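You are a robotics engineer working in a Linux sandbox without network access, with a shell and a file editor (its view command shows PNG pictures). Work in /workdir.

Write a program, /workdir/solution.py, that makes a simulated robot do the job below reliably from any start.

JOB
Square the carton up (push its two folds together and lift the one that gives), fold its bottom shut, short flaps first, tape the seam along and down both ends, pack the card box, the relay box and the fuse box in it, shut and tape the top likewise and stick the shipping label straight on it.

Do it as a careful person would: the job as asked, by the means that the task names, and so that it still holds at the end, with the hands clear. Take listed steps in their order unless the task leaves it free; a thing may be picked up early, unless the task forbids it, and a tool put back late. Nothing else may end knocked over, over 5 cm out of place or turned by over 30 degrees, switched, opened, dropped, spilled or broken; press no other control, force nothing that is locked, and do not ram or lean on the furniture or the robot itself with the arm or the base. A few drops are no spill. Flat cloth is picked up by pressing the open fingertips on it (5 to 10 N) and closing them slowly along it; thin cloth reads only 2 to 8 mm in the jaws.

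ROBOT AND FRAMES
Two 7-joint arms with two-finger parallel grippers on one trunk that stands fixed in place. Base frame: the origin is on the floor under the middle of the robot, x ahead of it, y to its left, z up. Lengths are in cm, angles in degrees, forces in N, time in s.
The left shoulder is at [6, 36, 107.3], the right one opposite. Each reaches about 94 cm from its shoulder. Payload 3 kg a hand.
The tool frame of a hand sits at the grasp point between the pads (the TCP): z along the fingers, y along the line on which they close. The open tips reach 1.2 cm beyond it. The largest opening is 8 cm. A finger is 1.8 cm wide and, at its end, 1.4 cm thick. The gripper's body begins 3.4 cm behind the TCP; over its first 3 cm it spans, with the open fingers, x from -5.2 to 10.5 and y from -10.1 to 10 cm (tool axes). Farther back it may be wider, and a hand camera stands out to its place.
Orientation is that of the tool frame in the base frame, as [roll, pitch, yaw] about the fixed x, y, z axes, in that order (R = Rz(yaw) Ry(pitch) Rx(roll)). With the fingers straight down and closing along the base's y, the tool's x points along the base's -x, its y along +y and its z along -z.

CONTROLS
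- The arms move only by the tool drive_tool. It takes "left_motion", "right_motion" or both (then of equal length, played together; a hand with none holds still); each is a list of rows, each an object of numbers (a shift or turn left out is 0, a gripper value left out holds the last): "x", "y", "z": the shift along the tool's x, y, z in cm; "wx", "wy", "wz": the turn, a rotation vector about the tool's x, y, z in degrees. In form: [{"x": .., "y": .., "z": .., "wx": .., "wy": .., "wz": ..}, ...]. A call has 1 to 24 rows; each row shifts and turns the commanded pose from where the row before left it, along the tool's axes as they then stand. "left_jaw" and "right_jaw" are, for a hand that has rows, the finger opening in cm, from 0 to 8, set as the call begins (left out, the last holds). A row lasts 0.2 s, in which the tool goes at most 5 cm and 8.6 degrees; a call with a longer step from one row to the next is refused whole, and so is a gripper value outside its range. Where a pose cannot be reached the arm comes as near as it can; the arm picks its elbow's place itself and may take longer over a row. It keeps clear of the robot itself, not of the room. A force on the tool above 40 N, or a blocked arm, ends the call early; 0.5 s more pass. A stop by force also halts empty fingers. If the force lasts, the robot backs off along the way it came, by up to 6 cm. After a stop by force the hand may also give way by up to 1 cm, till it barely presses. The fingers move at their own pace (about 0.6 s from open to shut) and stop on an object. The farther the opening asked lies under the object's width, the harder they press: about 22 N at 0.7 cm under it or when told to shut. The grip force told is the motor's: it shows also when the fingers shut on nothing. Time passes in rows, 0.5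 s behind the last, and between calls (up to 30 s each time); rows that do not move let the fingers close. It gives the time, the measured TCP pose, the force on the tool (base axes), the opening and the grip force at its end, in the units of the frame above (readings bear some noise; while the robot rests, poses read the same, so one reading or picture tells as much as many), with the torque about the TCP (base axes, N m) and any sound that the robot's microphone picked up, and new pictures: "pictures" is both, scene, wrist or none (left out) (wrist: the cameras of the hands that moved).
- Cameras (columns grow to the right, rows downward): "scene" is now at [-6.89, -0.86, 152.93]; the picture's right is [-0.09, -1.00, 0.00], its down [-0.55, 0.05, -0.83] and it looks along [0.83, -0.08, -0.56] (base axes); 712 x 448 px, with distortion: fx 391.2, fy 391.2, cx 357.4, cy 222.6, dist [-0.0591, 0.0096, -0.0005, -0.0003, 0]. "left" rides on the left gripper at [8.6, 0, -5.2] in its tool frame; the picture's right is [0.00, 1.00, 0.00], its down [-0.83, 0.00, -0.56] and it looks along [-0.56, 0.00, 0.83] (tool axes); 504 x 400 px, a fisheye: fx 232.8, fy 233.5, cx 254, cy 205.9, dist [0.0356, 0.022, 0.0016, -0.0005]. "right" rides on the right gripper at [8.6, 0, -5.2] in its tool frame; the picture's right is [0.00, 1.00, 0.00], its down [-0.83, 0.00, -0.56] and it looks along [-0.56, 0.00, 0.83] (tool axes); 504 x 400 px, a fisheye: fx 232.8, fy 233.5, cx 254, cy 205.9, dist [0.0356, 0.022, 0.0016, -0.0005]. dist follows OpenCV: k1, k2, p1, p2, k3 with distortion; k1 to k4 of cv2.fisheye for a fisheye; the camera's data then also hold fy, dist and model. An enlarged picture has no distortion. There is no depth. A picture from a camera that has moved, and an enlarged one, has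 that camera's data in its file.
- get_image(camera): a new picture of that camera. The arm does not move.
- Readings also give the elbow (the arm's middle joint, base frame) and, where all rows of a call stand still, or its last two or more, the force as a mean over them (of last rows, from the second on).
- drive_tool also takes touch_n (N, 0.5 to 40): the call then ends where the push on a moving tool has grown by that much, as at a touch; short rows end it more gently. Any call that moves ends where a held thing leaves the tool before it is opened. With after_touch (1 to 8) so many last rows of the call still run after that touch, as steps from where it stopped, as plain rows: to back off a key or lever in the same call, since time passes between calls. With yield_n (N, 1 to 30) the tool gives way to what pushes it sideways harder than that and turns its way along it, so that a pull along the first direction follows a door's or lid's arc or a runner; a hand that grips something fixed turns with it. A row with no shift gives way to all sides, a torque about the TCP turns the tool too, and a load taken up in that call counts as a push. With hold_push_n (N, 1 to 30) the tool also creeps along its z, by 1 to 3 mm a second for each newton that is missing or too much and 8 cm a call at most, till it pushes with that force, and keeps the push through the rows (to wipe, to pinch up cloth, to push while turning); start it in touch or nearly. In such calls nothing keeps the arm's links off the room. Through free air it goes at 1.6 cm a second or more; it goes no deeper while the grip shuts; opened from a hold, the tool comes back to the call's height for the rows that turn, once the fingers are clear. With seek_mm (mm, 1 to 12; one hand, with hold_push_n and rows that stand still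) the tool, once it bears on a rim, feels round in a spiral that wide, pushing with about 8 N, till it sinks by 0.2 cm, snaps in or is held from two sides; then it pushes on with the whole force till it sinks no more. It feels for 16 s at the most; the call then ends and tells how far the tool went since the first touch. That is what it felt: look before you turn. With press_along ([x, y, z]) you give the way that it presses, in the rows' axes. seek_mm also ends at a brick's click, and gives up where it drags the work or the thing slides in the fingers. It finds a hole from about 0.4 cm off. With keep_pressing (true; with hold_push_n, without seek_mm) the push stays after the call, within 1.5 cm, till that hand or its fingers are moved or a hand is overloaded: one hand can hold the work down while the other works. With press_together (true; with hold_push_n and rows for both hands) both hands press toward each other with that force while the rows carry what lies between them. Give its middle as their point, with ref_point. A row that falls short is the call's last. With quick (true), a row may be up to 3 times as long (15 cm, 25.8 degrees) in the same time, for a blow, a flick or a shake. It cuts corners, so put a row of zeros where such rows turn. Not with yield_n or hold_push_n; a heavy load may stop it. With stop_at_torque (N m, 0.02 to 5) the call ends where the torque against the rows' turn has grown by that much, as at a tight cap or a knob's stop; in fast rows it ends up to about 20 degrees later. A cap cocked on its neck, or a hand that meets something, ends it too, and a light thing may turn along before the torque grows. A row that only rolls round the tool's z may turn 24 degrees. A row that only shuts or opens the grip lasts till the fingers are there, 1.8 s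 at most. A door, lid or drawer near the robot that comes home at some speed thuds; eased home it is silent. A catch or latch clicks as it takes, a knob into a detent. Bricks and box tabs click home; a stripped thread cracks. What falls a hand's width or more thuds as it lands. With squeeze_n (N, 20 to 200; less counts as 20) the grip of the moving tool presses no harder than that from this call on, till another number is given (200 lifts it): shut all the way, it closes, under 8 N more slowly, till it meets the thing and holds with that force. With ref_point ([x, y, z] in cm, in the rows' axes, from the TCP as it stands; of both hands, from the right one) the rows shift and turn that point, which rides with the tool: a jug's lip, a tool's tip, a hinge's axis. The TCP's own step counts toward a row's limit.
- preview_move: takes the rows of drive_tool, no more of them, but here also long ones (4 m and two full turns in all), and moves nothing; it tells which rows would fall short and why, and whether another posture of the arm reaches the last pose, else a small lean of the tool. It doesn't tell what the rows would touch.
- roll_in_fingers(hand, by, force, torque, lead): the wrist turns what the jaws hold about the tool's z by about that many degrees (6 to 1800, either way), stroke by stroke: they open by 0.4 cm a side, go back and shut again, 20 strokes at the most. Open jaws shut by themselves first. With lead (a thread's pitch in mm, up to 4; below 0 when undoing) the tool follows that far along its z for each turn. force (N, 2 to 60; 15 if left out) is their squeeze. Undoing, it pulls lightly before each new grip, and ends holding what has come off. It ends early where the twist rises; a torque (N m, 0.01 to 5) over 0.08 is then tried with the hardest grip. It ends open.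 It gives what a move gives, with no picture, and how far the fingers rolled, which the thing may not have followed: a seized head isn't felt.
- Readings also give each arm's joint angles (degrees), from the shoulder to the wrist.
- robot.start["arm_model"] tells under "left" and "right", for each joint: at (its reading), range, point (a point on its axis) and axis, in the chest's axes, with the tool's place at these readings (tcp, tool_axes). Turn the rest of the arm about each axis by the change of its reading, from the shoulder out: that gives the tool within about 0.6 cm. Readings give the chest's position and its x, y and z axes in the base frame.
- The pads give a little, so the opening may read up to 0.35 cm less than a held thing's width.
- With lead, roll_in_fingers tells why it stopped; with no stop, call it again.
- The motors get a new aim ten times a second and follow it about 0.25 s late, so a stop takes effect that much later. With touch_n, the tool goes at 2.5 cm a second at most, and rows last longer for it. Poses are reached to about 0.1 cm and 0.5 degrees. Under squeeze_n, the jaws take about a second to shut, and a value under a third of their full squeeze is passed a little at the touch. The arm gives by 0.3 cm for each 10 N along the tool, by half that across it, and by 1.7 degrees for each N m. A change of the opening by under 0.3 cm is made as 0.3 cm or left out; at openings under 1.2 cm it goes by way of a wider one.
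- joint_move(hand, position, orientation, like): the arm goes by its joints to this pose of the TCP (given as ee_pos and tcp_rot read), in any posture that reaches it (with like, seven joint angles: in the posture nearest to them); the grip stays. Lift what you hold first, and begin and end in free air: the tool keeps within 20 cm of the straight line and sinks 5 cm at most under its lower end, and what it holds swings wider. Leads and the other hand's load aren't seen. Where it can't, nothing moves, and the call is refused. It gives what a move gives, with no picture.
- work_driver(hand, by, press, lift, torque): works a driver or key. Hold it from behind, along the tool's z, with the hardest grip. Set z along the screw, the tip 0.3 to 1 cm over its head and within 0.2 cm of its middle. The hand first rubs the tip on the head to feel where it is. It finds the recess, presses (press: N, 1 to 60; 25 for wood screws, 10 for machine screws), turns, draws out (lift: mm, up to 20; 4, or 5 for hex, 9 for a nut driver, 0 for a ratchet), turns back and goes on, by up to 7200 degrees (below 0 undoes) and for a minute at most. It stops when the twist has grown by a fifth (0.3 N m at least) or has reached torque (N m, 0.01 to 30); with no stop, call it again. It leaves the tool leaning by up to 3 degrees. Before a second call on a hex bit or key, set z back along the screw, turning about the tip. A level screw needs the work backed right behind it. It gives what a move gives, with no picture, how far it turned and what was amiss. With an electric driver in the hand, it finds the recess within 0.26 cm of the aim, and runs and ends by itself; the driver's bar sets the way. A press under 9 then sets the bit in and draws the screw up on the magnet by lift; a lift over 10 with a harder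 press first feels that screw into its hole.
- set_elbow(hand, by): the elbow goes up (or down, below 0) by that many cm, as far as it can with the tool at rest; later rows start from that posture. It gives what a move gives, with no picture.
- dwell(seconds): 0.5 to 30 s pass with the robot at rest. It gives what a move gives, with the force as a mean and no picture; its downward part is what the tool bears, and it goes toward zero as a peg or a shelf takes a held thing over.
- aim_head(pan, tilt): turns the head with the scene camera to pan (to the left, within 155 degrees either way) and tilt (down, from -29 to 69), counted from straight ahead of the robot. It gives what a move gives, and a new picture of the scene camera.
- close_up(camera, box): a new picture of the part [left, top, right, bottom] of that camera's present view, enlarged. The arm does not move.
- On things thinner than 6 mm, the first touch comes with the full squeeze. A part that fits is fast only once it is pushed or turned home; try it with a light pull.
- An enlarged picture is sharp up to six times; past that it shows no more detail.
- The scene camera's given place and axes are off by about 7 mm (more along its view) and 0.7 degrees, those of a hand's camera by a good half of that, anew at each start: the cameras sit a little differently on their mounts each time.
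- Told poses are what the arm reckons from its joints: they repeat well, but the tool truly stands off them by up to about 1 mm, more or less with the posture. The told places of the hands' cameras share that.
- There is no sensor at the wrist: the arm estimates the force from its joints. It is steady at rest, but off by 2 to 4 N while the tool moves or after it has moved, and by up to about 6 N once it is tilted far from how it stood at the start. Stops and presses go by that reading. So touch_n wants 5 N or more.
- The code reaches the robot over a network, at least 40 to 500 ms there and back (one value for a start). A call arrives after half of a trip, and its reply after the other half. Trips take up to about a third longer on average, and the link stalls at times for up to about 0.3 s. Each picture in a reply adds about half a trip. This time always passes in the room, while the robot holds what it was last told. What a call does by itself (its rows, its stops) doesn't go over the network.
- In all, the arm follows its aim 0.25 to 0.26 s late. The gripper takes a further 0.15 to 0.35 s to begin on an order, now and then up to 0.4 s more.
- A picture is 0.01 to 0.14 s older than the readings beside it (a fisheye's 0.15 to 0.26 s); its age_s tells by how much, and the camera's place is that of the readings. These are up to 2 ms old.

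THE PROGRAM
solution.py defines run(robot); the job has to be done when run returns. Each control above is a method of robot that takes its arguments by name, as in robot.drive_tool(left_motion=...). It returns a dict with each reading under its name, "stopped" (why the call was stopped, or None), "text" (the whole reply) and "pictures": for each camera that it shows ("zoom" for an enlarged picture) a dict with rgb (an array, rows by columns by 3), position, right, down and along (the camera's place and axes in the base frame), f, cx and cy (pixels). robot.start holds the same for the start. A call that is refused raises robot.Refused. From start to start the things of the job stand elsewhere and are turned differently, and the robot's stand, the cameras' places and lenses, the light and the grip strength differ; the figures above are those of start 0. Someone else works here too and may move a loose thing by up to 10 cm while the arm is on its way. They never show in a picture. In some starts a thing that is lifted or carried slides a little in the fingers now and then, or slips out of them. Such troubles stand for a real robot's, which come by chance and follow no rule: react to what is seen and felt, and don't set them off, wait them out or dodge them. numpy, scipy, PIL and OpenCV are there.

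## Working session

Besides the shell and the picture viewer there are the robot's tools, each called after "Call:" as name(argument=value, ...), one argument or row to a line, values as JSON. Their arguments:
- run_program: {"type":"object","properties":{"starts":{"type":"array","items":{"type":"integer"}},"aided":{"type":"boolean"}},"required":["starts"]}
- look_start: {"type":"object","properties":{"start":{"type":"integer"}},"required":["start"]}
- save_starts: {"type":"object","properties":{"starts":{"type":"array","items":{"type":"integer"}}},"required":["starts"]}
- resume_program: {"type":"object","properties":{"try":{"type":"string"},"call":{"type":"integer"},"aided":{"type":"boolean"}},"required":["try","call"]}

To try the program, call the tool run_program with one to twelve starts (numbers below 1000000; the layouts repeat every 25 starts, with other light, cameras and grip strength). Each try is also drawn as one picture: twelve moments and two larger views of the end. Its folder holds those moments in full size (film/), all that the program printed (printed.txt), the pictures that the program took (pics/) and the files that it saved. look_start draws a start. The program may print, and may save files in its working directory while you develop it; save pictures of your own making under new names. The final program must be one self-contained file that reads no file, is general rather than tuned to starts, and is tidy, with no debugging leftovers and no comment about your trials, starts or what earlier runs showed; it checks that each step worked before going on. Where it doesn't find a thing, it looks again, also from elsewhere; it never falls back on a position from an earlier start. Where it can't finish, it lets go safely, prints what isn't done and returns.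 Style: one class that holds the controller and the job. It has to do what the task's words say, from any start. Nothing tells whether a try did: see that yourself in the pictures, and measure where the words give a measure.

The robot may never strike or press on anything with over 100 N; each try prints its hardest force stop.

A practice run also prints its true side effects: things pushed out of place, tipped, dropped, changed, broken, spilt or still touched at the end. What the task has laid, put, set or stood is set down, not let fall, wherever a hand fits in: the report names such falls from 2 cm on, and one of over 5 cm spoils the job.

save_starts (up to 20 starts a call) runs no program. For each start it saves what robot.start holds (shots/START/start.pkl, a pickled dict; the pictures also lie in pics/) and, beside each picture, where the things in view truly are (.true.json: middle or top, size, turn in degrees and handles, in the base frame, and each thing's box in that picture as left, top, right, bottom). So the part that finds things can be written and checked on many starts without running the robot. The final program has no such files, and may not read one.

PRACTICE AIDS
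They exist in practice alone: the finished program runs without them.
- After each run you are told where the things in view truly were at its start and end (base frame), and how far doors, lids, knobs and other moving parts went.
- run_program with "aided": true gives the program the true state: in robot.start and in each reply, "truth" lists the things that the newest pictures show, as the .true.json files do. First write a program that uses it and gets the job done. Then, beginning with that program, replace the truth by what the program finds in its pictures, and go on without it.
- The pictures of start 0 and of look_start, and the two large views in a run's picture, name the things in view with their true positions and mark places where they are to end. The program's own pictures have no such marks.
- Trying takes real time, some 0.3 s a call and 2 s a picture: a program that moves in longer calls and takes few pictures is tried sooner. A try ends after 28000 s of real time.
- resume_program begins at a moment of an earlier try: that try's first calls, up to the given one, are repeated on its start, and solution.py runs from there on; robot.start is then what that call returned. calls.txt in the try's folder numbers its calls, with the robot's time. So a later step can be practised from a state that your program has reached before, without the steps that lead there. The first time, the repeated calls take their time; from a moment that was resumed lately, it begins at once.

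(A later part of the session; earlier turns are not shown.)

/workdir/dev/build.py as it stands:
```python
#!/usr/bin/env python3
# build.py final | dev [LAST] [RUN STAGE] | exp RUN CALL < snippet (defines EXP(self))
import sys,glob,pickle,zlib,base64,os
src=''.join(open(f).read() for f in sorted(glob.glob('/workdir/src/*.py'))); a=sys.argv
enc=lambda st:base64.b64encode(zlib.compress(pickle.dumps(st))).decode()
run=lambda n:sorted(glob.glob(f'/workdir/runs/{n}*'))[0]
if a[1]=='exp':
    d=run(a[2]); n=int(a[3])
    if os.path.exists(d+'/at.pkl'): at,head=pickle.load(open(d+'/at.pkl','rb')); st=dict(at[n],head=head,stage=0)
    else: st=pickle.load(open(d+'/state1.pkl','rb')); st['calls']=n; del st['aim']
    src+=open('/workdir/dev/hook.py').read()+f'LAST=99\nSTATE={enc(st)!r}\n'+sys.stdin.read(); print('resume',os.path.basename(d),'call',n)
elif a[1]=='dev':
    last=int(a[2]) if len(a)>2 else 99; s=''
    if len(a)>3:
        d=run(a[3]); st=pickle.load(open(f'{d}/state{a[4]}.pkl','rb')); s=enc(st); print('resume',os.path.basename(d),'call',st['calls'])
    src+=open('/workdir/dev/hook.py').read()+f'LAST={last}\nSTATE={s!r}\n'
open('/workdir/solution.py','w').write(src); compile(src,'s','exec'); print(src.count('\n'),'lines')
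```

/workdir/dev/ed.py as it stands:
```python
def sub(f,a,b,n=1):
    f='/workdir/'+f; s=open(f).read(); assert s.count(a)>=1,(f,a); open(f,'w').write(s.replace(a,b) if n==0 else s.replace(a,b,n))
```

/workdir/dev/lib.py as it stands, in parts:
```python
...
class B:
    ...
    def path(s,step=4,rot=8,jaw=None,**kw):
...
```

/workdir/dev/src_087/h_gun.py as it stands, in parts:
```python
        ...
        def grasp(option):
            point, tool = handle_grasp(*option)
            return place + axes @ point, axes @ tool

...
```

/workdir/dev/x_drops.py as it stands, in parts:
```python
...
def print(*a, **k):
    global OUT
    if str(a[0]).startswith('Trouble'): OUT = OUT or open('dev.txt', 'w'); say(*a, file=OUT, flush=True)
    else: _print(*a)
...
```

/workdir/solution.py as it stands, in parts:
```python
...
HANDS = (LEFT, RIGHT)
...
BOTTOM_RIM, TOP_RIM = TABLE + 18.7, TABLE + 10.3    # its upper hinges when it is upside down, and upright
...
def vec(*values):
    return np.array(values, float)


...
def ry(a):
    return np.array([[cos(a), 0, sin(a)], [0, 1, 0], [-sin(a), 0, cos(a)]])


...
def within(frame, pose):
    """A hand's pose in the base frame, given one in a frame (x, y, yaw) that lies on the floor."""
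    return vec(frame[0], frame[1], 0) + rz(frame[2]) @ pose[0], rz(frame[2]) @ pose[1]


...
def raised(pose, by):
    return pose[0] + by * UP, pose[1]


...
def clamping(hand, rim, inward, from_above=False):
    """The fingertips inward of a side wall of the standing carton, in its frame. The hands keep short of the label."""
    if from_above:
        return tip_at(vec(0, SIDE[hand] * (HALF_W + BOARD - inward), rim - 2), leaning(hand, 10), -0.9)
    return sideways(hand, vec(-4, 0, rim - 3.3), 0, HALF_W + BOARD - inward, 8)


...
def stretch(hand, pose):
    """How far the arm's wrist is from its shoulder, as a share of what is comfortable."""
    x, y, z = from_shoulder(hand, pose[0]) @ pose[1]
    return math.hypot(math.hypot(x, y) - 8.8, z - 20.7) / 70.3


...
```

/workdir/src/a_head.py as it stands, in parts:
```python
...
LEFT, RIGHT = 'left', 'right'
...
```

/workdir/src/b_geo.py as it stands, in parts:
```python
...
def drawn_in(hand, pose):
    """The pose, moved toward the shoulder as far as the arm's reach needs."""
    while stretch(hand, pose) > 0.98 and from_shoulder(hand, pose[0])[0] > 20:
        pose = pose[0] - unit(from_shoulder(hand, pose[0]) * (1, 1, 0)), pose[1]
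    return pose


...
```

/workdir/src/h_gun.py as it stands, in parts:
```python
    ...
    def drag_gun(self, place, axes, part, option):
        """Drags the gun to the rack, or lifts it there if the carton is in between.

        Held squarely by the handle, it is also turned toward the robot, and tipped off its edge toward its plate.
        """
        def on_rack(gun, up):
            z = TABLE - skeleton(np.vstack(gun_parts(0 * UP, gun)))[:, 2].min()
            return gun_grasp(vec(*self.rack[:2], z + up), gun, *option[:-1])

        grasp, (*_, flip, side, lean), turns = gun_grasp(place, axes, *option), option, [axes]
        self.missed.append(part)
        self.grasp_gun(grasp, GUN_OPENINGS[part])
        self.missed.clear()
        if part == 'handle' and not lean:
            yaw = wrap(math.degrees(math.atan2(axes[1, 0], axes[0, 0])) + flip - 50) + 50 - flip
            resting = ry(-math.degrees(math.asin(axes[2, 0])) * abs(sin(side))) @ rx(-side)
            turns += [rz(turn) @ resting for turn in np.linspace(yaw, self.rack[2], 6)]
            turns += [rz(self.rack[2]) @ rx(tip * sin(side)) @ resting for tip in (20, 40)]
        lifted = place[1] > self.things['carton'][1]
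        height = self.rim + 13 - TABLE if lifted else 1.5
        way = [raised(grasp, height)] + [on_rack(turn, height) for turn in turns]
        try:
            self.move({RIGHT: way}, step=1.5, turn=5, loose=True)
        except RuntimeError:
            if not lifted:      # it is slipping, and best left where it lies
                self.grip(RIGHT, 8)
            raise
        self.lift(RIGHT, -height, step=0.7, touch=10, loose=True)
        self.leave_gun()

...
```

```bash
cd /workdir && python3 dev/build.py final && python3 - <<'E'
import sys; sys.path.insert(0,'.')
from solution import *
for rim in (TOP_RIM,BOTTOM_RIM):
  for c in ((67.5,-20,-6),(66,-24,-15),(66,-24,-22),(66,-24,-29),(66,-24,-40),(74,-26,-6),(77,-20,-6),(70,-20,25)):
    c=vec(*c); o=[]
    for hand in HANDS:
        place,axes=raised(clamping(hand,rim,-3),16)
        o+=['%.2f'%stretch(hand,within(c,p)) for p in ((place,ry(-90)@axes),(place,axes),clamping(hand,rim,-2),clamping(hand,rim,0.5),raised(clamping(hand,rim,-3,True),16),clamping(hand,rim,0.5,True))]+['|']
    print(rim,c,*o)
E
```

```text
1792 lines
84.3 [ 67.5 -20.   -6. ] 0.78 0.81 0.86 0.88 0.95 0.96 | 0.65 0.69 0.74 0.74 0.75 0.73 |
84.3 [ 66. -24. -15.] 0.85 0.88 0.93 0.93 1.00 1.00 | 0.58 0.61 0.67 0.67 0.69 0.68 |
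84.3 [ 66. -24. -22.] 0.90 0.93 0.98 0.98 1.03 1.02 | 0.52 0.55 0.62 0.63 0.66 0.66 |
84.3 [ 66. -24. -29.] 0.96 0.99 1.03 1.03 1.05 1.05 | 0.47 0.50 0.58 0.58 0.64 0.64 |
84.3 [ 66. -24. -40.] 1.05 1.09 1.12 1.11 1.10 1.08 | 0.41 0.42 0.52 0.53 0.60 0.61 |
84.3 [ 74. -26.  -6.] 0.90 0.93 0.98 0.99 1.07 1.09 | 0.77 0.81 0.85 0.84 0.84 0.83 |
84.3 [ 77. -20.  -6.] 0.90 0.93 0.98 0.99 1.07 1.07 | 0.78 0.82 0.87 0.86 0.88 0.87 |
84.3 [ 70. -20.  25.] 0.71 0.71 0.77 0.80 0.89 0.92 | 0.96 0.99 1.02 1.00 0.90 0.87 |
92.7 [ 67.5 -20.   -6. ] 0.77 0.80 0.83 0.84 0.98 0.96 | 0.64 0.68 0.71 0.70 0.78 0.73 |
92.7 [ 66. -24. -15.] 0.84 0.87 0.90 0.90 1.02 1.00 | 0.56 0.61 0.63 0.63 0.73 0.68 |
92.7 [ 66. -24. -22.] 0.89 0.93 0.95 0.95 1.05 1.02 | 0.51 0.55 0.58 0.58 0.70 0.66 |
92.7 [ 66. -24. -29.] 0.95 0.99 1.01 1.00 1.08 1.05 | 0.45 0.49 0.53 0.54 0.68 0.64 |
92.7 [ 66. -24. -40.] 1.04 1.09 1.10 1.09 1.12 1.08 | 0.39 0.41 0.46 0.48 0.64 0.61 |
92.7 [ 74. -26.  -6.] 0.89 0.92 0.95 0.96 1.10 1.09 | 0.76 0.80 0.82 0.81 0.87 0.83 |
92.7 [ 77. -20.  -6.] 0.89 0.93 0.95 0.96 1.09 1.07 | 0.77 0.81 0.83 0.83 0.91 0.87 |
92.7 [ 70. -20.  25.] 0.70 0.70 0.74 0.77 0.92 0.92 | 0.95 0.99 1.00 0.97 0.94 0.87 |
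```

```bash
cd /workdir && python3 - <<'E'
import sys; sys.path.insert(0,'dev')
from ed import sub
sub('src/h_gun.py','''        way = [raised(grasp, height)] + [on_rack(turn, height) for turn in turns]
''','''        off_carton = grasp[0] + (0, np.clip(self.rack[1] - place[1], -14, 0), height), grasp[1]
        way = [raised(grasp, height), drawn_in(RIGHT, off_carton)] + [on_rack(turn, height) for turn in turns]
''')
E
cat dev/x_retr2.py; dev/log.sh 138_start12 582 592 120; sed -n '584,592p' runs/138_start12/calls.txt | cut -c1-100
```

```text
_spot, _plan = Packer.spot_gun, Packer.plan_gun_grasp
def spot(self):
    p, A = _spot(self); print('  spot #%d' % self.calls, p.round(1), Rotation.from_matrix(A).as_euler('xyz', degrees=True).round(0), 'carton', self.things['carton'].round(0)); return p, A
def plan(self, p, A, carton):
    r = _plan(self, p, A, carton)
    if r: print('  option', carton.round(0), r[0], (float(r[1][0][0]), *r[1][1:]))
    return r
Packer.spot_gun, Packer.plan_gun_grasp = spot, plan
_clasp=Packer.clasp
def clasp(self,*a,**k):
    self.call('get_image',camera='right'); r=_clasp(self,*a,**k); print('clasp',r,self.opening(RIGHT),self.pose(RIGHT)[0]); self.call('get_image',camera='right'); return r
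Packer.clasp=clasp
_print = print
def print(*a, **k):
    if not str(a[0]).startswith(('   fit', '   search', '   at trouble')): _print(*a)
def EXP(self):
    self.missed=[]
    self.let_go()
    print('RESULT', any(self.attempt(self.retrieve, 'gun') for _ in range(10)))
582 d _drop_call:1941 r [86.8 -21.3 97.5] F[5 2 -2] M[-0.15, 0.35, 0.67] w2.20 q[-4 66 3 45 69 80 72]
583 d _drop_call:1942 r [86.8 -21.3 97.5] F[6 2 0] M[0.07, 0.39, 0.48] w4.52 q[-4 66 3 45 69 80 72]
584 d _drop_call:1943 r [86.8 -21.3 97.5] F[6 2 -1] M[0.13, 0.4, 0.47] w8.00 q[-4 66 3 45 69 80 72]
586 d _drop_call:1946 l [58.9 -17.5 89.8] F[-0 2 -4] M[-0.6, -0.19, -0.14] w8.00 q[31 40 13 100 -40 12 36] | r [86.4 -26
587 d _drop_call:1946 l [58.9 -17.5 99.4] F[2 2 -3] M[-0.38, -0.32, -0.16] w8.00 q[25 31 21 100 -32 21 28]
588 j _drop_call:1946 l [42.1 51.9 110] F[2 2 -4] M[-0.08, 0.19, 0.16] w8.00 q[-25 -28 1 143 0 66 -24]
589 d _drop_call:1946 r [84.4 -26.3 99.9] F[6 1 -0] M[0.07, 0.36, 0.49] w8.00 q[-8 56 3 58 69 82 67]
590 j _drop_call:1946 r [42 -60 110] F[2 0 -1] M[0.1, 0.35, 0.25] w8.00 q[-32 -21 -1 137 0 64 -33]
584 1079.4 s drive_tool
585 1079.5 s get_image
586 1082.1 s drive_tool
587 1083.5 s drive_tool
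588 1086.8 s joint_move
589 1087.8 s drive_tool
590 1091.0 s joint_move
591 1091.1 s close_up
592 1091.4 s close_up
```

```bash
cd /workdir && (cat dev/x_retr2.py; echo "    self.load=None; self.tape(); print('TAPED')") | python3 dev/build.py exp 138_start12 584
```

```text
resume 138_start12 call 584
1945 lines
```

Call:
resume_program(
  try="138_start12",
  call=584,
  aided=true,
)

```text
start 12: the program ran to its end; ended at 1282 s after 124 calls; force stops 0; side effects: none; picture: runs/142_start12/film.png
truly, at the start (base frame, cm): carton middle [73.8, -18.5, 74.2], turned -90.0 degrees; card box middle [68.3, 0.0, 75.8], turned 4.0 degrees; carton inside top [69.3, -18.5, 82.8], turned -90.0 degrees; relay box middle [62.1, 16.6, 75.4], turned 14.0 degrees; fuse box middle [76.8, 23.3, 75.6], turned -42.0 degrees; shipping label middle [86.8, 6.0, 81.5], turned -90.0 degrees; carton back bottom flap middle [64.4, -35.5, 75.2], turned to 0.0 degrees (shut 90.0, open 0.0); carton front bottom flap middle [64.4, -18.5, 74.2], turned to 0.0 degrees (shut 90.0, open 0.0); carton right bottom flap middle [64.8, -39.0, 74.5], turned to -0.0 degrees (shut 90.0, open 0.0); carton left bottom flap middle [64.8, -15.0, 74.9], turned to 0.0 degrees (shut 90.0, open 0.0); carton back wall middle [73.8, -35.5, 75.2], turned to 178.0 degrees (shut 90.0, open 0.0); carton left wall middle [73.8, -15.0, 74.9], turned to 2.0 degrees (shut 90.0, open 0.0); label feeder middle [89.4, 6.0, 77.7], turned -90.0 degrees; carton back top flap middle [83.2, -35.5, 75.2], turned to 0.0 degrees (shut 90.0, open 0.0); carton front top flap middle [83.2, -18.5, 74.2], turned to 0.0 degrees (shut 90.0, open 0.0)
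truly, at the end (base frame, cm): carton middle [68.4, -11.3, 79.2], turned -7.0 degrees; card box middle [62.3, 23.7, 75.8], turned 45.0 degrees; shipping label middle [86.8, 6.0, 81.5], turned -90.0 degrees; red tape gun middle [69.1, -60.0, 76.9], turned -15.0 degrees
truly, parts that move: carton back bottom flap turns from 90 (shut) to 0 (open) degrees: 0 at the start, -0.1 to 90.3 on the way, 90 at the end; carton front bottom flap turns from 90 (shut) to 0 (open) degrees: 0 at the start, 0 to 90.3 on the way, 90 at the end; carton right bottom flap turns from 90 (shut) to 0 (open) degrees: -0 at the start, -0 to 170.2 on the way, 89.7 at the end; carton left bottom flap turns from 90 (shut) to 0 (open) degrees: 0 at the start, 0 to 164.8 on the way, 89.7 at the end; carton back wall turns from 90 (shut) to 0 (open) degrees: 178 at the start, 47.1 to 178 on the way, 92.2 at the end; carton left wall turns from 90 (shut) to 0 (open) degrees: 2 at the start, 2 to 132.9 on the way, 87.8 at the end; carton back top flap turns from 90 (shut) to 0 (open) degrees: 0 at the start, -91.6 to 90.3 on the way, 90.1 at the end; carton front top flap turns from 90 (shut) to 0 (open) degrees: 0 at the start, -91.4 to 90.3 on the way, 90.2 at the end
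  spot #601 [ 79.9 -36.6  79.1] [-88. -22.  76.] carton [ 67. -20.  -8.]
  option [ 67. -20.  -8.] handle (-8.0, np.float64(0.2), 0, -20, 0, 90, 0)
clasp True 3.44 [ 78.   -44.55  77.92]
   slid #608 red tape gun [-0.3  0.2  1. ] ['retrieve1755', 'retrieve_gun1424', 'drag_gun1389']
  #611 lift:681<drag_gun:1394 stopped in row 3 (right hand): the force on the tool changed by as much as was asked; the commanded pose now l
  spot #626 [ 68.2 -62.   77. ] [ -2.  -0. -49.] carton [ 67. -20.  -8.]
  option [ 67. -20.  -8.] handle (-8.0, np.float64(0.2), 0, 0, 0, 0, 0)
clasp True 2.2 [ 61.64 -57.14  77.28]
   slid #633 red tape gun [-0.1  0.   0.7] ['retrieve1755', 'retrieve_gun1424', 'drag_gun1389']
  #634 lift:681<drag_gun:1394 stopped in row 3 (right hand): the force on the tool changed by as much as was asked; the commanded pose now l
  spot #649 [ 69. -60.  77.] [ -1.  -1. -15.] carton [ 67. -20.  -8.]
RESULT True
clasp True 2.2 [ 64.83 -60.64  77.09]
TAPED
== 0 exp: call 708 t 1281 real 302 bw=92 lb=90 fb=90 bb=90 rb=90 lw=88 rw=88 lt=90 ft=90 bt=90 rt=90
end at stage 1
```

```bash
cd /workdir
for r in 123_start108 123_start111 132_start128 129_start116; do echo "== $r"; grep -i "trouble" runs/$r/printed.txt | head -3 | cut -c1-200; done; ls runs/132_start128 | head; head -3 runs/132_start128/calls.txt; for r in 124_start108 124_start111 130_start116; do echo == $r; grep "Trouble\|raised\|slid" runs/$r/dev.txt | head -4 | cut -c1-200; done; ls runs | sed 's/_.*//' | uniq -c | tail -22 | tr '\n' ' '
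```

```text
== 123_start108
Trouble: stopped in row 12 (right hand): the held thing left the tool; the commanded pose is now the measured one
Trouble: stopped in row 7 (right hand): the held thing left the tool; the commanded pose is now the measured one
Trouble: the gun cannot be laid out again
== 123_start111
Trouble: stopped in row 7 (right hand): the held thing left the tool; the commanded pose is now the measured one
Trouble: the gun cannot be laid out again
Trouble: the gun cannot be laid out again
== 132_start128
Trouble: stopped in row 2 (right hand): the held thing left the tool; the commanded pose is now the measured one
Trouble: the gun is not in the hand
Trouble: the gun is not in the hand
== 129_start116
Trouble: stopped in row 24 (right hand): the force on the tool passed its limit at 40 N (the readings are from after the stop); the commanded pose is now the measured one
at.pkl
cal.pkl
calls.txt
film
film.png
pics
printed.txt
solution.py
1 1.3 s drive_tool
2 4.1 s joint_move
3 7.0 s joint_move
== 124_start108
== 124_start111
== 130_start116
   raised #208 [('traced', 1854), ('tape', 1428), ('lay_tape', 1483), ('move', 675)]
Trouble: stopped in row 9 (right hand): the held thing left the tool; the commanded pose is now the measured one
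      1 121       1 122      12 123       2 124       8 125       1 126       8 127       6 128      12 129       2 130       1 131      12 132       1 133       1 134       1 135       1 136       1 137      12 138       1 139       1 140       1 141       1 142 
```

```bash
cd /workdir && python3 dev/build.py final && awk 'length>120' solution.py | wc -l && grep -c "dev hook" solution.py; mkdir -p dev/src_143 && cp src/*.py dev/src_143/ && python3 -m pyflakes solution.py 2>&1 | head
```

```text
1793 lines
0
0
python3.13: No module named pyflakes
```

Call:
run_program(
  starts=[136,137,138,139,140,141,142,143,144,145,146,147],
)

```text
start 136: the program ran to its end; ended at 1078 s after 598 calls; force stops 0; side effects: none; picture: runs/143_start136/film.png
truly, at the start (base frame, cm): carton middle [66.0, -20.0, 74.2], turned -87.0 degrees; card box middle [71.7, 1.0, 75.8], turned 16.0 degrees; carton inside top [61.5, -20.2, 82.8], turned -87.0 degrees; relay box middle [68.7, 9.6, 75.4], turned 0.0 degrees; fuse box middle [68.4, 19.4, 75.6], turned -36.0 degrees; shipping label middle [89.3, 9.4, 81.5], turned -70.0 degrees; carton front bottom flap middle [56.6, -20.4, 74.2], turned to 0.0 degrees (shut 90.0, open 0.0); carton left bottom flap middle [56.8, -16.9, 74.9], turned to 0.0 degrees (shut 90.0, open 0.0); carton back bottom flap middle [57.4, -37.4, 75.2], turned to 0.0 degrees (shut 90.0, open 0.0); carton left wall middle [65.8, -16.4, 74.9], turned to 2.0 degrees (shut 90.0, open 0.0); carton back wall middle [66.8, -36.9, 75.2], turned to 178.0 degrees (shut 90.0, open 0.0); carton left top flap middle [74.8, -16.0, 74.9], turned to 0.0 degrees (shut 90.0, open 0.0); carton front top flap middle [75.4, -19.5, 74.2],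 turned to 0.0 degrees (shut 90.0, open 0.0); carton back top flap middle [76.1, -36.5, 75.2], turned to 0.0 degrees (shut 90.0, open 0.0)
truly, at the end (base frame, cm): carton middle [68.9, -11.3, 79.2], turned -7.0 degrees; shipping label middle [68.7, -15.7, 84.5], turned -98.0 degrees
truly, parts that move: carton front bottom flap turns from 90 (shut) to 0 (open) degrees: 0 at the start, 0 to 90.3 on the way, 90 at the end; carton left bottom flap turns from 90 (shut) to 0 (open) degrees: 0 at the start, 0 to 148.3 on the way, 89.7 at the end; carton back bottom flap turns from 90 (shut) to 0 (open) degrees: 0 at the start, 0 to 90.3 on the way, 90 at the end; carton left wall turns from 90 (shut) to 0 (open) degrees: 2 at the start, 2 to 133.4 on the way, 90 at the end; carton back wall turns from 90 (shut) to 0 (open) degrees: 178 at the start, 46.6 to 178 on the way, 90 at the end; carton left top flap turns from 90 (shut) to 0 (open) degrees: 0 at the start, 0 to 127.8 on the way, 89.9 at the end; carton front top flap turns from 90 (shut) to 0 (open) degrees: 0 at the start, -91.6 to 90.3 on the way, 90.2 at the end; carton back top flap turns from 90 (shut) to 0 (open) degrees: 0 at the start, -91.6 to 90.3 on the way, 90 at the end
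Trouble: stopped in row 7 (right hand): the held thing left the tool; the commanded pose is now the measured one
Trouble: stopped in row 7 (right hand): the held thing left the tool; the commanded pose is now the measured one
Trouble: stopped in row 4 (right hand): the held thing left the tool; the commanded pose is now the measured one
The job is done.

start 137: the program ran to its end; ended at 896 s after 507 calls; force stops 0; side effects: none; picture: runs/143_start137/film.png
truly, at the start (base frame, cm): carton middle [73.8, -18.5, 74.2], turned -90.0 degrees; card box middle [68.3, 0.0, 75.8], turned 4.0 degrees; carton inside top [69.3, -18.5, 82.8], turned -90.0 degrees; relay box middle [62.1, 16.6, 75.4], turned 14.0 degrees; fuse box middle [76.8, 23.3, 75.6], turned -42.0 degrees; shipping label middle [86.8, 6.0, 81.5], turned -90.0 degrees; carton back bottom flap middle [64.4, -35.5, 75.2], turned to 0.0 degrees (shut 90.0, open 0.0); carton front bottom flap middle [64.4, -18.5, 74.2], turned to 0.0 degrees (shut 90.0, open 0.0); carton left bottom flap middle [64.8, -15.0, 74.9], turned to 0.0 degrees (shut 90.0, open 0.0); carton right bottom flap middle [64.8, -39.0, 74.5], turned to -0.0 degrees (shut 90.0, open 0.0); carton back wall middle [73.8, -35.5, 75.2], turned to 178.0 degrees (shut 90.0, open 0.0); carton left wall middle [73.8, -15.0, 74.9], turned to 2.0 degrees (shut 90.0, open 0.0); carton back top flap middle [83.2, -35.5, 75.2], turned to 0.0 degrees (shut 90.0, open 0.0); carton front top flap middle [83.2, -18.5, 74.2], turned to 0.0 degrees (shut 90.0, open 0.0); carton left top flap middle [82.8, -15.0, 74.9], turned to 0.0 degrees (shut 90.0, open 0.0); red tape gun middle [75.7, -60.6, 76.9], turned 10.0 degrees
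truly, at the end (base frame, cm): carton middle [69.2, -11.5, 79.2], turned -6.0 degrees; carton inside top [68.3, -20.2, 74.8], turned -6.0 degrees; shipping label middle [69.4, -15.9, 84.5], turned -96.0 degrees
truly, parts that move: carton back bottom flap turns from 90 (shut) to 0 (open) degrees: 0 at the start, -0.1 to 90.3 on the way, 90 at the end; carton front bottom flap turns from 90 (shut) to 0 (open) degrees: 0 at the start, 0 to 90.3 on the way, 90 at the end; carton left bottom flap turns from 90 (shut) to 0 (open) degrees: 0 at the start, 0 to 148.3 on the way, 89.7 at the end; carton right bottom flap turns from 90 (shut) to 0 (open) degrees: -0 at the start, -0 to 149.5 on the way, 89.7 at the end; carton back wall turns from 90 (shut) to 0 (open) degrees: 178 at the start, 46 to 178 on the way, 92.2 at the end; carton left wall turns from 90 (shut) to 0 (open) degrees: 2 at the start, 2 to 134 on the way, 87.8 at the end; carton back top flap turns from 90 (shut) to 0 (open) degrees: 0 at the start, -90.6 to 90.3 on the way, 90 at the end; carton front top flap turns from 90 (shut) to 0 (open) degrees: 0 at the start, -90.9 to 90.3 on the way, 90.2 at the end
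The job is done.

start 138: the program ran to its end; ended at 959 s after 529 calls; force stops 0; side effects: none; picture: runs/143_start138/film.png
truly, at the start (base frame, cm): carton middle [72.1, -26.8, 74.2], turned -94.0 degrees; card box middle [66.4, -5.6, 75.8], turned 1.0 degrees; carton inside top [67.6, -26.5, 82.8], turned -94.0 degrees; relay box middle [69.1, 5.4, 75.4], turned 78.0 degrees; fuse box middle [66.5, 18.8, 75.6], turned -103.0 degrees; shipping label middle [86.2, -3.9, 81.5], turned -100.0 degrees; carton front bottom flap middle [62.7, -26.2, 74.2], turned to 0.0 degrees (shut 90.0, open 0.0); carton back bottom flap middle [61.5, -43.1, 75.2], turned to 0.0 degrees (shut 90.0, open 0.0); carton left bottom flap middle [63.3, -22.7, 74.9], turned to 0.0 degrees (shut 90.0, open 0.0); carton right bottom flap middle [61.7, -46.6, 74.5], turned to -0.0 degrees (shut 90.0, open 0.0); carton back wall middle [70.9, -43.8, 75.2], turned to 178.0 degrees (shut 90.0, open 0.0); carton left wall middle [72.3, -23.3, 74.9], turned to 2.0 degrees (shut 90.0, open 0.0)
truly, at the end (base frame, cm): carton middle [68.9, -11.2, 79.2], turned -6.0 degrees; shipping label middle [68.6, -15.5, 84.5], turned -97.0 degrees
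truly, parts that move: carton front bottom flap turns from 90 (shut) to 0 (open) degrees: 0 at the start, 0 to 90.3 on the way, 90 at the end; carton back bottom flap turns from 90 (shut) to 0 (open) degrees: 0 at the start, 0 to 90.3 on the way, 90 at the end; carton left bottom flap turns from 90 (shut) to 0 (open) degrees: 0 at the start, -0.1 to 146.6 on the way, 89.7 at the end; carton right bottom flap turns from 90 (shut) to 0 (open) degrees: -0 at the start, -0.1 to 149.8 on the way, 89.8 at the end; carton back wall turns from 90 (shut) to 0 (open) degrees: 178 at the start, 46 to 178 on the way, 88.4 at the end; carton left wall turns from 90 (shut) to 0 (open) degrees: 2 at the start, 2 to 134 on the way, 91.6 at the end; carton back top flap turns from 90 (shut) to 0 (open) degrees: 0 at the start, -91.4 to 90.3 on the way, 89.9 at the end; carton front top flap turns from 90 (shut) to 0 (open) degrees: 0 at the start, -91.1 to 90.3 on the way, 90.2 at the end
The job is done.

start 139: the program ran to its end; ended at 992 s after 541 calls; force stops 0; side effects: none; picture: runs/143_start139/film.png
truly, at the start (base frame, cm): carton middle [69.3, -21.7, 74.2], turned -94.0 degrees; card box middle [64.1, -0.5, 75.8], turned -177.0 degrees; carton inside top [64.8, -21.4, 82.8], turned -94.0 degrees; relay box middle [68.8, 8.3, 75.4], turned -4.0 degrees; fuse box middle [68.7, 20.7, 75.6], turned -135.0 degrees; shipping label middle [82.9, 9.6, 81.5], turned -100.0 degrees; carton back bottom flap middle [58.7, -38.0, 75.2], turned to 0.0 degrees (shut 90.0, open 0.0); carton front bottom flap middle [59.9, -21.0, 74.2], turned to 0.0 degrees (shut 90.0, open 0.0); carton left bottom flap middle [60.6, -17.5, 74.9], turned to 0.0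 degrees (shut 90.0, open 0.0); carton right bottom flap middle [58.9, -41.5, 74.5], turned to -0.0 degrees (shut 90.0, open 0.0); carton back wall middle [68.1, -38.6, 75.2], turned to 178.0 degrees (shut 90.0, open 0.0); carton left wall middle [69.5, -18.2, 74.9], turned to 2.0 degrees (shut 90.0, open 0.0); label feeder middle [85.5, 9.1, 77.7], turned -100.0 degrees; carton back top flap middle [77.5, -39.3, 75.2], turned to 0.0 degrees (shut 90.0, open 0.0); carton front top flap middle [78.6, -22.3, 74.2], turned to 0.0 degrees (shut 90.0, open 0.0); carton left top flap middle [78.5, -18.8, 74.9], turned to 0.0 degrees (shut 90.0, open 0.0)
truly, at the end (base frame, cm): carton middle [69.1, -11.0, 79.2], turned -6.0 degrees; shipping label middle [68.5, -15.2, 84.5], turned -97.0 degrees
truly, parts that move: carton back bottom flap turns from 90 (shut) to 0 (open) degrees: 0 at the start, 0 to 90.3 on the way, 90 at the end; carton front bottom flap turns from 90 (shut) to 0 (open) degrees: 0 at the start, 0 to 90.3 on the way, 90 at the end; carton left bottom flap turns from 90 (shut) to 0 (open) degrees: 0 at the start, 0 to 147.2 on the way, 89.7 at the end; carton right bottom flap turns from 90 (shut) to 0 (open) degrees: -0 at the start, -0 to 150.4 on the way, 89.8 at the end; carton back wall turns from 90 (shut) to 0 (open) degrees: 178 at the start, 46.9 to 178 on the way, 89.7 at the end; carton left wall turns from 90 (shut) to 0 (open) degrees: 2 at the start, 2 to 133.1 on the way, 90.3 at the end; carton back top flap turns from 90 (shut) to 0 (open) degrees: 0 at the start, -91.8 to 90.3 on the way, 89.9 at the end; carton front top flap turns from 90 (shut) to 0 (open) degrees: 0 at the start, -90.3 to 90.3 on the way, 90.2 at the end
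The job is done.

start 140: the program ran to its end; ended at 1091 s after 512 calls; force stops 0; side effects: none; picture: runs/143_start140/film.png
truly, at the start (base frame, cm): card box middle [64.8, -7.1, 75.8], turned 178.0 degrees; carton inside top [69.3, -23.5, 82.8], turned -90.0 degrees; relay box middle [67.3, 3.5, 75.4], turned -4.0 degrees; fuse box middle [67.5, 20.3, 75.6], turned 157.0 degrees; shipping label middle [86.8, 1.0, 81.5], turned -90.0 degrees; carton back bottom flap middle [64.4, -40.5, 75.2], turned to 0.0 degrees (shut 90.0, open 0.0); carton right bottom flap middle [64.8, -44.0, 74.5], turned to -0.0 degrees (shut 90.0, open 0.0); carton front bottom flap middle [64.4, -23.5, 74.2], turned to 0.0 degrees (shut 90.0, open 0.0); carton left bottom flap middle [64.8, -20.0, 74.9], turned to 0.0 degrees (shut 90.0, open 0.0); carton back wall middle [73.8, -40.5, 75.2], turned to 178.0 degrees (shut 90.0, open 0.0); carton left wall middle [73.8, -20.0, 74.9], turned to 2.0 degrees (shut 90.0, open 0.0); carton back top flap middle [83.2, -40.5, 75.2], turned to 0.0 degrees (shut 90.0, open 0.0); carton front top flap middle [83.2, -23.5, 74.2], turned to 0.0 degrees (shut 90.0, open 0.0); carton left top flap middle [82.8, -20.0, 74.9], turned to 0.0 degrees (shut 90.0, open 0.0); red tape gun middle [75.7, -65.6, 76.9], turned 10.0 degrees; label feeder middle [89.4, 1.0, 77.7], turned -90.0 degrees
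truly, at the end (base frame, cm): carton middle [68.9, -10.5, 79.2], turned -3.0 degrees; shipping label middle [69.2, -15.0, 84.5], turned -94.0 degrees
truly, parts that move: carton back bottom flap turns from 90 (shut) to 0 (open) degrees: 0 at the start, -0.1 to 90.3 on the way, 90 at the end; carton right bottom flap turns from 90 (shut) to 0 (open) degrees: -0 at the start, -0 to 149.9 on the way, 89.7 at the end; carton front bottom flap turns from 90 (shut) to 0 (open) degrees: 0 at the start, 0 to 90.3 on the way, 90 at the end; carton left bottom flap turns from 90 (shut) to 0 (open) degrees: 0 at the start, 0 to 147.4 on the way, 89.7 at the end; carton back wall turns from 90 (shut) to 0 (open) degrees: 178 at the start, 46.7 to 178 on the way, 90.8 at the end; carton left wall turns from 90 (shut) to 0 (open) degrees: 2 at the start, 2 to 133.3 on the way, 89.2 at the end; carton back top flap turns from 90 (shut) to 0 (open) degrees: 0 at the start, -91.2 to 90.3 on the way, 89.9 at the end; carton front top flap turns from 90 (shut) to 0 (open) degrees: 0 at the start, -90.8 to 90.3 on the way, 90.2 at the end
The job is done.

start 141: the program ran to its end; ended at 1185 s after 586 calls; force stops 0; side effects: none; picture: runs/143_start141/film.png
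truly, at the start (base frame, cm): carton middle [69.7, -27.0, 74.2], turned -82.0 degrees; card box middle [69.3, 1.6, 75.8], turned -50.0 degrees; carton inside top [65.3, -27.6, 82.8], turned -82.0 degrees; relay box middle [84.8, 20.2, 75.4], turned 153.0 degrees; fuse box middle [67.5, 18.3, 75.6], turned 85.0 degrees; shipping label middle [88.6, -2.7, 81.5], turned -89.0 degrees; carton front bottom flap middle [60.4, -28.3, 74.2], turned to 0.0 degrees (shut 90.0, open 0.0); carton left bottom flap middle [60.3, -24.8, 74.9], turned to 0.0 degrees (shut 90.0, open 0.0); carton back bottom flap middle [62.8, -45.2, 75.2], turned to 0.0 degrees (shut 90.0, open 0.0); carton left wall middle [69.2, -23.5, 74.9], turned to 2.0 degrees (shut 90.0, open 0.0); carton right bottom flap middle [63.7, -48.6, 74.5], turned to -0.0 degrees (shut 90.0, open 0.0); carton back wall middle [72.1, -43.8, 75.2], turned to 178.0 degrees (shut 90.0, open 0.0); carton left top flap middle [78.1, -22.3, 74.9], turned to 0.0 degrees (shut 90.0, open 0.0); carton front top flap middle [79.0, -25.7, 74.2], turned to 0.0 degrees (shut 90.0, open 0.0); carton back top flap middle [81.4, -42.5, 75.2], turned to 0.0 degrees (shut 90.0, open 0.0)
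truly, at the end (base frame, cm): carton middle [71.6, -11.7, 79.2], turned -12.0 degrees; shipping label middle [70.9, -16.1, 84.5], turned -103.0 degrees
truly, parts that move: carton front bottom flap turns from 90 (shut) to 0 (open) degrees: 0 at the start, 0 to 90.3 on the way, 90 at the end; carton left bottom flap turns from 90 (shut) to 0 (open) degrees: 0 at the start, 0 to 148.6 on the way, 89.7 at the end; carton back bottom flap turns from 90 (shut) to 0 (open) degrees: 0 at the start, -0.3 to 90.3 on the way, 90 at the end; carton left wall turns from 90 (shut) to 0 (open) degrees: 2 at the start, 2 to 133.7 on the way, 91 at the end; carton right bottom flap turns from 90 (shut) to 0 (open) degrees: -0 at the start, -0 to 148.2 on the way, 89.7 at the end; carton back wall turns from 90 (shut) to 0 (open) degrees: 178 at the start, 46.3 to 178 on the way, 89 at the end; carton left top flap turns from 90 (shut) to 0 (open) degrees: 0 at the start, -1.8 to 127 on the way, 89.8 at the end; carton front top flap turns from 90 (shut) to 0 (open) degrees: 0 at the start, -90.9 to 90.2 on the way, 90.1 at the end
Trouble: stopped in row 5 (left hand): the held thing left the tool; the commanded pose is now the measured one
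Trouble: stopped in row 10 (right hand): the held thing left the tool; the commanded pose is now the measured one
The job is done.

start 142: the program ran to its end; ended at 899 s after 525 calls; force stops 0; side effects: none; picture: runs/143_start142/film.png
truly, at the start (base frame, cm): carton middle [71.1, -27.7, 74.2], turned -94.0 degrees; card box middle [71.6, -7.3, 75.8], turned 0.0 degrees; carton inside top [66.7, -27.4, 82.8], turned -94.0 degrees; relay box middle [63.1, 1.7, 75.4], turned -10.0 degrees; fuse box middle [76.8, 16.9, 75.6], turned -42.0 degrees; shipping label middle [85.8, -2.3, 81.5], turned -89.0 degrees; carton front bottom flap middle [61.8, -27.1, 74.2], turned to 0.0 degrees (shut 90.0, open 0.0); carton left bottom flap middle [62.4, -23.6, 74.9], turned to 0.0 degrees (shut 90.0, open 0.0); carton back bottom flap middle [60.6, -44.1, 75.2], turned to 0.0 degrees (shut 90.0, open 0.0); label feeder middle [88.4, -2.2, 77.7], turned -89.0 degrees; carton left wall middle [71.4, -24.2, 74.9], turned to 2.0 degrees (shut 90.0, open 0.0); carton back wall middle [70.0, -44.7, 75.2], turned to 178.0 degrees (shut 90.0, open 0.0)
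truly, at the end (base frame, cm): carton middle [69.0, -11.3, 79.2], turned -6.0 degrees; shipping label middle [69.2, -15.7, 84.5], turned -97.0 degrees
truly, parts that move: carton front bottom flap turns from 90 (shut) to 0 (open) degrees: 0 at the start, 0 to 90.3 on the way, 90 at the end; carton left bottom flap turns from 90 (shut) to 0 (open) degrees: 0 at the start, 0 to 147.4 on the way, 89.7 at the end; carton back bottom flap turns from 90 (shut) to 0 (open) degrees: 0 at the start, -0.1 to 90.3 on the way, 90 at the end; carton left wall turns from 90 (shut) to 0 (open) degrees: 2 at the start, 2 to 132.8 on the way, 87.8 at the end; carton back wall turns from 90 (shut) to 0 (open) degrees: 178 at the start, 47.2 to 178 on the way, 92.2 at the end; carton back top flap turns from 90 (shut) to 0 (open) degrees: 0 at the start, -90.7 to 90.2 on the way, 89.9 at the end; carton front top flap turns from 90 (shut) to 0 (open) degrees: 0 at the start, -90.4 to 90.3 on the way, 90.2 at the end; carton left top flap turns from 90 (shut) to 0 (open) degrees: 0 at the start, -0.8 to 129.3 on the way, 89.9 at the end
The job is done.

start 143: the program ran to its end; ended at 1096 s after 557 calls; force stops 1, the hardest at 40 N; side effects: none; picture: runs/143_start143/film.png
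truly, at the start (base frame, cm): carton middle [69.9, -27.3, 74.2], turned -89.0 degrees; card box middle [74.3, -6.1, 75.8], turned 11.0 degrees; carton inside top [65.5, -27.4, 82.8], turned -89.0 degrees; relay box middle [64.8, 4.5, 75.4], turned 12.0 degrees; fuse box middle [77.6, 13.2, 75.6], turned 27.0 degrees; shipping label middle [88.8, -3.1, 81.5], turned -70.0 degrees; carton back bottom flap middle [60.7, -44.4, 75.2], turned to 0.0 degrees (shut 90.0, open 0.0); carton front bottom flap middle [60.5, -27.4, 74.2], turned to 0.0 degrees (shut 90.0, open 0.0); carton left bottom flap middle [60.9, -23.9, 74.9], turned to 0.0 degrees (shut 90.0, open 0.0); carton back wall middle [70.1, -44.3, 75.2], turned to 178.0 degrees (shut 90.0, open 0.0); carton left wall middle [69.9, -23.8, 74.9], turned to 2.0 degrees (shut 90.0, open 0.0); label feeder middle [91.3, -2.2, 77.7], turned -70.0 degrees; carton back top flap middle [79.5, -44.2, 75.2], turned to 0.0 degrees (shut 90.0, open 0.0)
truly, at the end (base frame, cm): carton middle [68.8, -11.3, 79.2], turned -7.0 degrees; shipping label middle [68.7, -15.8, 84.5], turned -97.0 degrees
truly, parts that move: carton back bottom flap turns from 90 (shut) to 0 (open) degrees: 0 at the start, -0.3 to 90.3 on the way, 90 at the end; carton front bottom flap turns from 90 (shut) to 0 (open) degrees: 0 at the start, 0 to 90.3 on the way, 90 at the end; carton left bottom flap turns from 90 (shut) to 0 (open) degrees: 0 at the start, 0 to 148.8 on the way, 89.7 at the end; carton back wall turns from 90 (shut) to 0 (open) degrees: 178 at the start, 46 to 178 on the way, 90.8 at the end; carton left wall turns from 90 (shut) to 0 (open) degrees: 2 at the start, 2 to 134 on the way, 89.2 at the end; carton back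 top flap turns from 90 (shut) to 0 (open) degrees: 0 at the start, -91 to 90.3 on the way, 90 at the end; carton front top flap turns from 90 (shut) to 0 (open) degrees: 0 at the start, -91.6 to 90.3 on the way, 90.2 at the end; carton left top flap turns from 90 (shut) to 0 (open) degrees: 0 at the start, 0 to 129.2 on the way, 89.9 at the end
The job is done.

start 144: the program ran to its end; ended at 1108 s after 546 calls; force stops 0; side effects: none; picture: runs/143_start144/film.png
truly, at the start (base frame, cm): card box middle [65.1, -10.3, 75.8], turned 6.0 degrees; carton inside top [71.9, -29.6, 82.8], turned -111.0 degrees; relay box middle [63.2, -0.8, 75.4], turned -20.0 degrees; fuse box middle [74.0, 15.1, 75.6], turned -116.0 degrees; shipping label middle [86.6, -4.8, 81.5], turned -70.0 degrees; carton back bottom flap middle [61.3, -43.8, 75.2], turned to 0.0 degrees (shut 90.0, open 0.0); carton right bottom flap middle [60.4, -47.2, 74.5], turned to -0.0 degrees (shut 90.0, open 0.0); carton back wall middle [70.1, -47.1, 75.2], turned to 178.0 degrees (shut 90.0, open 0.0); carton front bottom flap middle [67.3, -27.9, 74.2], turned to 0.0 degrees (shut 90.0, open 0.0); carton left bottom flap middle [68.9, -24.7, 74.9], turned to 0.0 degrees (shut 90.0, open 0.0); carton back top flap middle [78.9, -50.4, 75.2], turned to 0.0 degrees (shut 90.0, open 0.0); carton left wall middle [77.3, -27.9, 74.9], turned to 2.0 degrees (shut 90.0, open 0.0); carton front top flap middle [84.9, -34.5, 74.2], turned to 0.0 degrees (shut 90.0, open 0.0); carton left top flap middle [85.7, -31.1, 74.9], turned to 0.0 degrees (shut 90.0, open 0.0)
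truly, at the end (base frame, cm): carton middle [69.8, -11.6, 79.2], turned -8.0 degrees; shipping label middle [69.7, -16.0, 84.5], turned -98.0 degrees
truly, parts that move: carton back bottom flap turns from 90 (shut) to 0 (open) degrees: 0 at the start, -0.2 to 90.1 on the way, 90 at the end; carton right bottom flap turns from 90 (shut) to 0 (open) degrees: -0 at the start, -0.2 to 147.5 on the way, 89.7 at the end; carton back wall turns from 90 (shut) to 0 (open) degrees: 178 at the start, 46.5 to 178 on the way, 92.1 at the end; carton front bottom flap turns from 90 (shut) to 0 (open) degrees: 0 at the start, -0.1 to 90.3 on the way, 90 at the end; carton left bottom flap turns from 90 (shut) to 0 (open) degrees: 0 at the start, 0 to 149.4 on the way, 89.7 at the end; carton back top flap turns from 90 (shut) to 0 (open) degrees: 0 at the start, -90.8 to 90.2 on the way, 90 at the end; carton left wall turns from 90 (shut) to 0 (open) degrees: 2 at the start, 2 to 133.5 on the way, 87.9 at the end; carton front top flap turns from 90 (shut) to 0 (open) degrees: 0 at the start, -90.3 to 90.3 on the way, 90.2 at the end
The job is done.

start 145: the program ran to its end; ended at 962 s after 556 calls; force stops 0; side effects: none; picture: runs/143_start145/film.png
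truly, at the start (base frame, cm): carton middle [73.8, -18.5, 74.2], turned -90.0 degrees; card box middle [68.3, 0.0, 75.8], turned 4.0 degrees; carton inside top [69.3, -18.5, 82.8], turned -90.0 degrees; relay box middle [80.4, 19.7, 75.4], turned -148.0 degrees; fuse box middle [61.8, 19.5, 75.6], turned 165.0 degrees; shipping label middle [86.8, 6.0, 81.5], turned -90.0 degrees; carton back bottom flap middle [64.4, -35.5, 75.2], turned to 0.0 degrees (shut 90.0, open 0.0); carton front bottom flap middle [64.4, -18.5, 74.2], turned to 0.0 degrees (shut 90.0, open 0.0); carton right bottom flap middle [64.8, -39.0, 74.5], turned to -0.0 degrees (shut 90.0, open 0.0); carton left bottom flap middle [64.8, -15.0, 74.9], turned to 0.0 degrees (shut 90.0, open 0.0); carton back wall middle [73.8, -35.5, 75.2], turned to 178.0 degrees (shut 90.0, open 0.0); carton left wall middle [73.8, -15.0, 74.9], turned to 2.0 degrees (shut 90.0, open 0.0); carton back top flap middle [83.2, -35.5, 75.2], turned to 0.0 degrees (shut 90.0, open 0.0); carton front top flap middle [83.2, -18.5, 74.2], turned to 0.0 degrees (shut 90.0, open 0.0); carton left top flap middle [82.8, -15.0, 74.9], turned to 0.0 degrees (shut 90.0, open 0.0)
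truly, at the end (base frame, cm): carton middle [68.7, -11.6, 79.2], turned -7.0 degrees; carton inside top [67.6, -20.2, 74.8], turned -7.0 degrees; shipping label middle [68.3, -15.8, 84.5], turned -98.0 degrees
truly, parts that move: carton back bottom flap turns from 90 (shut) to 0 (open) degrees: 0 at the start, -0.1 to 90.3 on the way, 90 at the end; carton front bottom flap turns from 90 (shut) to 0 (open) degrees: 0 at the start, 0 to 90.3 on the way, 90 at the end; carton right bottom flap turns from 90 (shut) to 0 (open) degrees: -0 at the start, -0 to 149.6 on the way, 89.7 at the end; carton left bottom flap turns from 90 (shut) to 0 (open) degrees: 0 at the start, 0 to 147.4 on the way, 89.7 at the end; carton back wall turns from 90 (shut) to 0 (open) degrees: 178 at the start, 46.2 to 178 on the way, 92.2 at the end; carton left wall turns from 90 (shut) to 0 (open) degrees: 2 at the start, 2 to 133.8 on the way, 87.8 at the end; carton back top flap turns from 90 (shut) to 0 (open) degrees: 0 at the start, -91 to 90.3 on the way, 90 at the end; carton front top flap turns from 90 (shut) to 0 (open) degrees: 0 at the start, -91.2 to 90.3 on the way, 90.2 at the end
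Trouble: stopped in row 6 (right hand): the held thing left the tool; the commanded pose is now the measured one
The job is done.

start 146: the program ran to its end; ended at 930 s after 542 calls; force stops 0; side effects: none; picture: runs/143_start146/film.png
truly, at the start (base frame, cm): carton middle [72.5, -17.2, 74.2], turned -85.0 degrees; card box middle [73.8, 0.2, 75.8], turned 0.0 degrees; carton inside top [68.0, -17.6, 82.8], turned -85.0 degrees; relay box middle [65.9, 14.5, 75.4], turned 85.0 degrees; fuse box middle [74.5, 20.5, 75.6], turned -112.0 degrees; shipping label middle [85.0, 11.4, 81.5], turned -83.0 degrees; carton back bottom flap middle [64.7, -34.9, 75.2], turned to 0.0 degrees (shut 90.0, open 0.0); carton front bottom flap middle [63.1, -18.0, 74.2], turned to 0.0 degrees (shut 90.0, open 0.0); carton left bottom flap middle [63.2, -14.5, 74.9], turned to 0.0 degrees (shut 90.0, open 0.0); label feeder middle [87.6, 11.7, 77.7], turned -83.0 degrees; carton back wall middle [74.0, -34.1, 75.2], turned to 178.0 degrees (shut 90.0, open 0.0); carton left wall middle [72.2, -13.7, 74.9], turned to 2.0 degrees (shut 90.0, open 0.0)
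truly, at the end (base frame, cm): carton middle [69.3, -11.6, 79.2], turned -6.0 degrees; carton inside top [68.3, -20.2, 74.8], turned -6.0 degrees; shipping label middle [68.9, -16.0, 84.5], turned -98.0 degrees
truly, parts that move: carton back bottom flap turns from 90 (shut) to 0 (open) degrees: 0 at the start, 0 to 90.3 on the way, 90 at the end; carton front bottom flap turns from 90 (shut) to 0 (open) degrees: 0 at the start, 0 to 90.3 on the way, 90 at the end; carton left bottom flap turns from 90 (shut) to 0 (open) degrees: 0 at the start, 0 to 147.9 on the way, 89.7 at the end; carton back wall turns from 90 (shut) to 0 (open) degrees: 178 at the start, 45.6 to 178 on the way, 88.7 at the end; carton left wall turns from 90 (shut) to 0 (open) degrees: 2 at the start, 2 to 134.4 on the way, 91.3 at the end; carton back top flap turns from 90 (shut) to 0 (open) degrees: 0 at the start, -90.2 to 90.1 on the way, 89.9 at the end; carton front top flap turns from 90 (shut) to 0 (open) degrees: 0 at the start, -90.6 to 90.2 on the way, 90.1 at the end; carton left top flap turns from 90 (shut) to 0 (open) degrees: 0 at the start, -0.6 to 127.1 on the way, 89.8 at the end
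The job is done.

start 147: the program ran to its end; ended at 1061 s after 564 calls; force stops 0; side effects: none; picture: runs/143_start147/film.png
truly, at the start (base frame, cm): carton middle [74.6, -23.3, 74.2], turned -97.0 degrees; card box middle [75.5, 4.4, 75.8], turned 74.0 degrees; carton inside top [70.2, -22.7, 82.8], turned -97.0 degrees; relay box middle [62.7, 12.7, 75.4], turned 135.0 degrees; fuse box middle [69.4, 24.1, 75.6], turned 167.0 degrees; shipping label middle [88.0, 7.9, 81.5], turned -80.0 degrees; carton front bottom flap middle [65.3, -22.1, 74.2], turned to 0.0 degrees (shut 90.0, open 0.0); carton left bottom flap middle [66.1, -18.7, 74.9], turned to 0.0 degrees (shut 90.0, open 0.0); carton back bottom flap middle [63.2, -39.0, 75.2], turned to 0.0 degrees (shut 90.0, open 0.0); carton right bottom flap middle [63.2, -42.5, 74.5], turned to -0.0 degrees (shut 90.0, open 0.0); carton left wall middle [75.0, -19.8, 74.9], turned to 2.0 degrees (shut 90.0, open 0.0); carton back wall middle [72.5, -40.1, 75.2], turned to 178.0 degrees (shut 90.0, open 0.0); carton left top flap middle [84.0, -20.9, 74.9], turned to 0.0 degrees (shut 90.0, open 0.0); carton front top flap middle [83.9, -24.4, 74.2], turned to 0.0 degrees (shut 90.0, open 0.0); carton back top flap middle [81.8, -41.3, 75.2], turned to 0.0 degrees (shut 90.0, open 0.0); label feeder middle [90.6, 8.3, 77.7], turned -80.0 degrees
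truly, at the end (base frame, cm): carton middle [68.6, -11.1, 79.2], turned -6.0 degrees; shipping label middle [68.1, -15.5, 84.5], turned -96.0 degrees
truly, parts that move: carton front bottom flap turns from 90 (shut) to 0 (open) degrees: 0 at the start, 0 to 90.3 on the way, 90 at the end; carton left bottom flap turns from 90 (shut) to 0 (open) degrees: 0 at the start, 0 to 149.3 on the way, 89.7 at the end; carton back bottom flap turns from 90 (shut) to 0 (open) degrees: 0 at the start, -0.2 to 90.3 on the way, 90 at the end; carton right bottom flap turns from 90 (shut) to 0 (open) degrees: -0 at the start, -0.1 to 149.8 on the way, 89.7 at the end; carton left wall turns from 90 (shut) to 0 (open) degrees: 2 at the start, 2 to 133.4 on the way, 87.8 at the end; carton back wall turns from 90 (shut) to 0 (open) degrees: 178 at the start, 46.6 to 178 on the way, 92.2 at the end; carton left top flap turns from 90 (shut) to 0 (open) degrees: 0 at the start, 0 to 126.4 on the way, 89.9 at the end; carton front top flap turns from 90 (shut) to 0 (open) degrees: 0 at the start, -91.1 to 90.3 on the way, 90.2 at the end
Trouble: stopped in row 4 (left hand): the held thing left the tool; the commanded pose is now the measured one
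The job is done.
```

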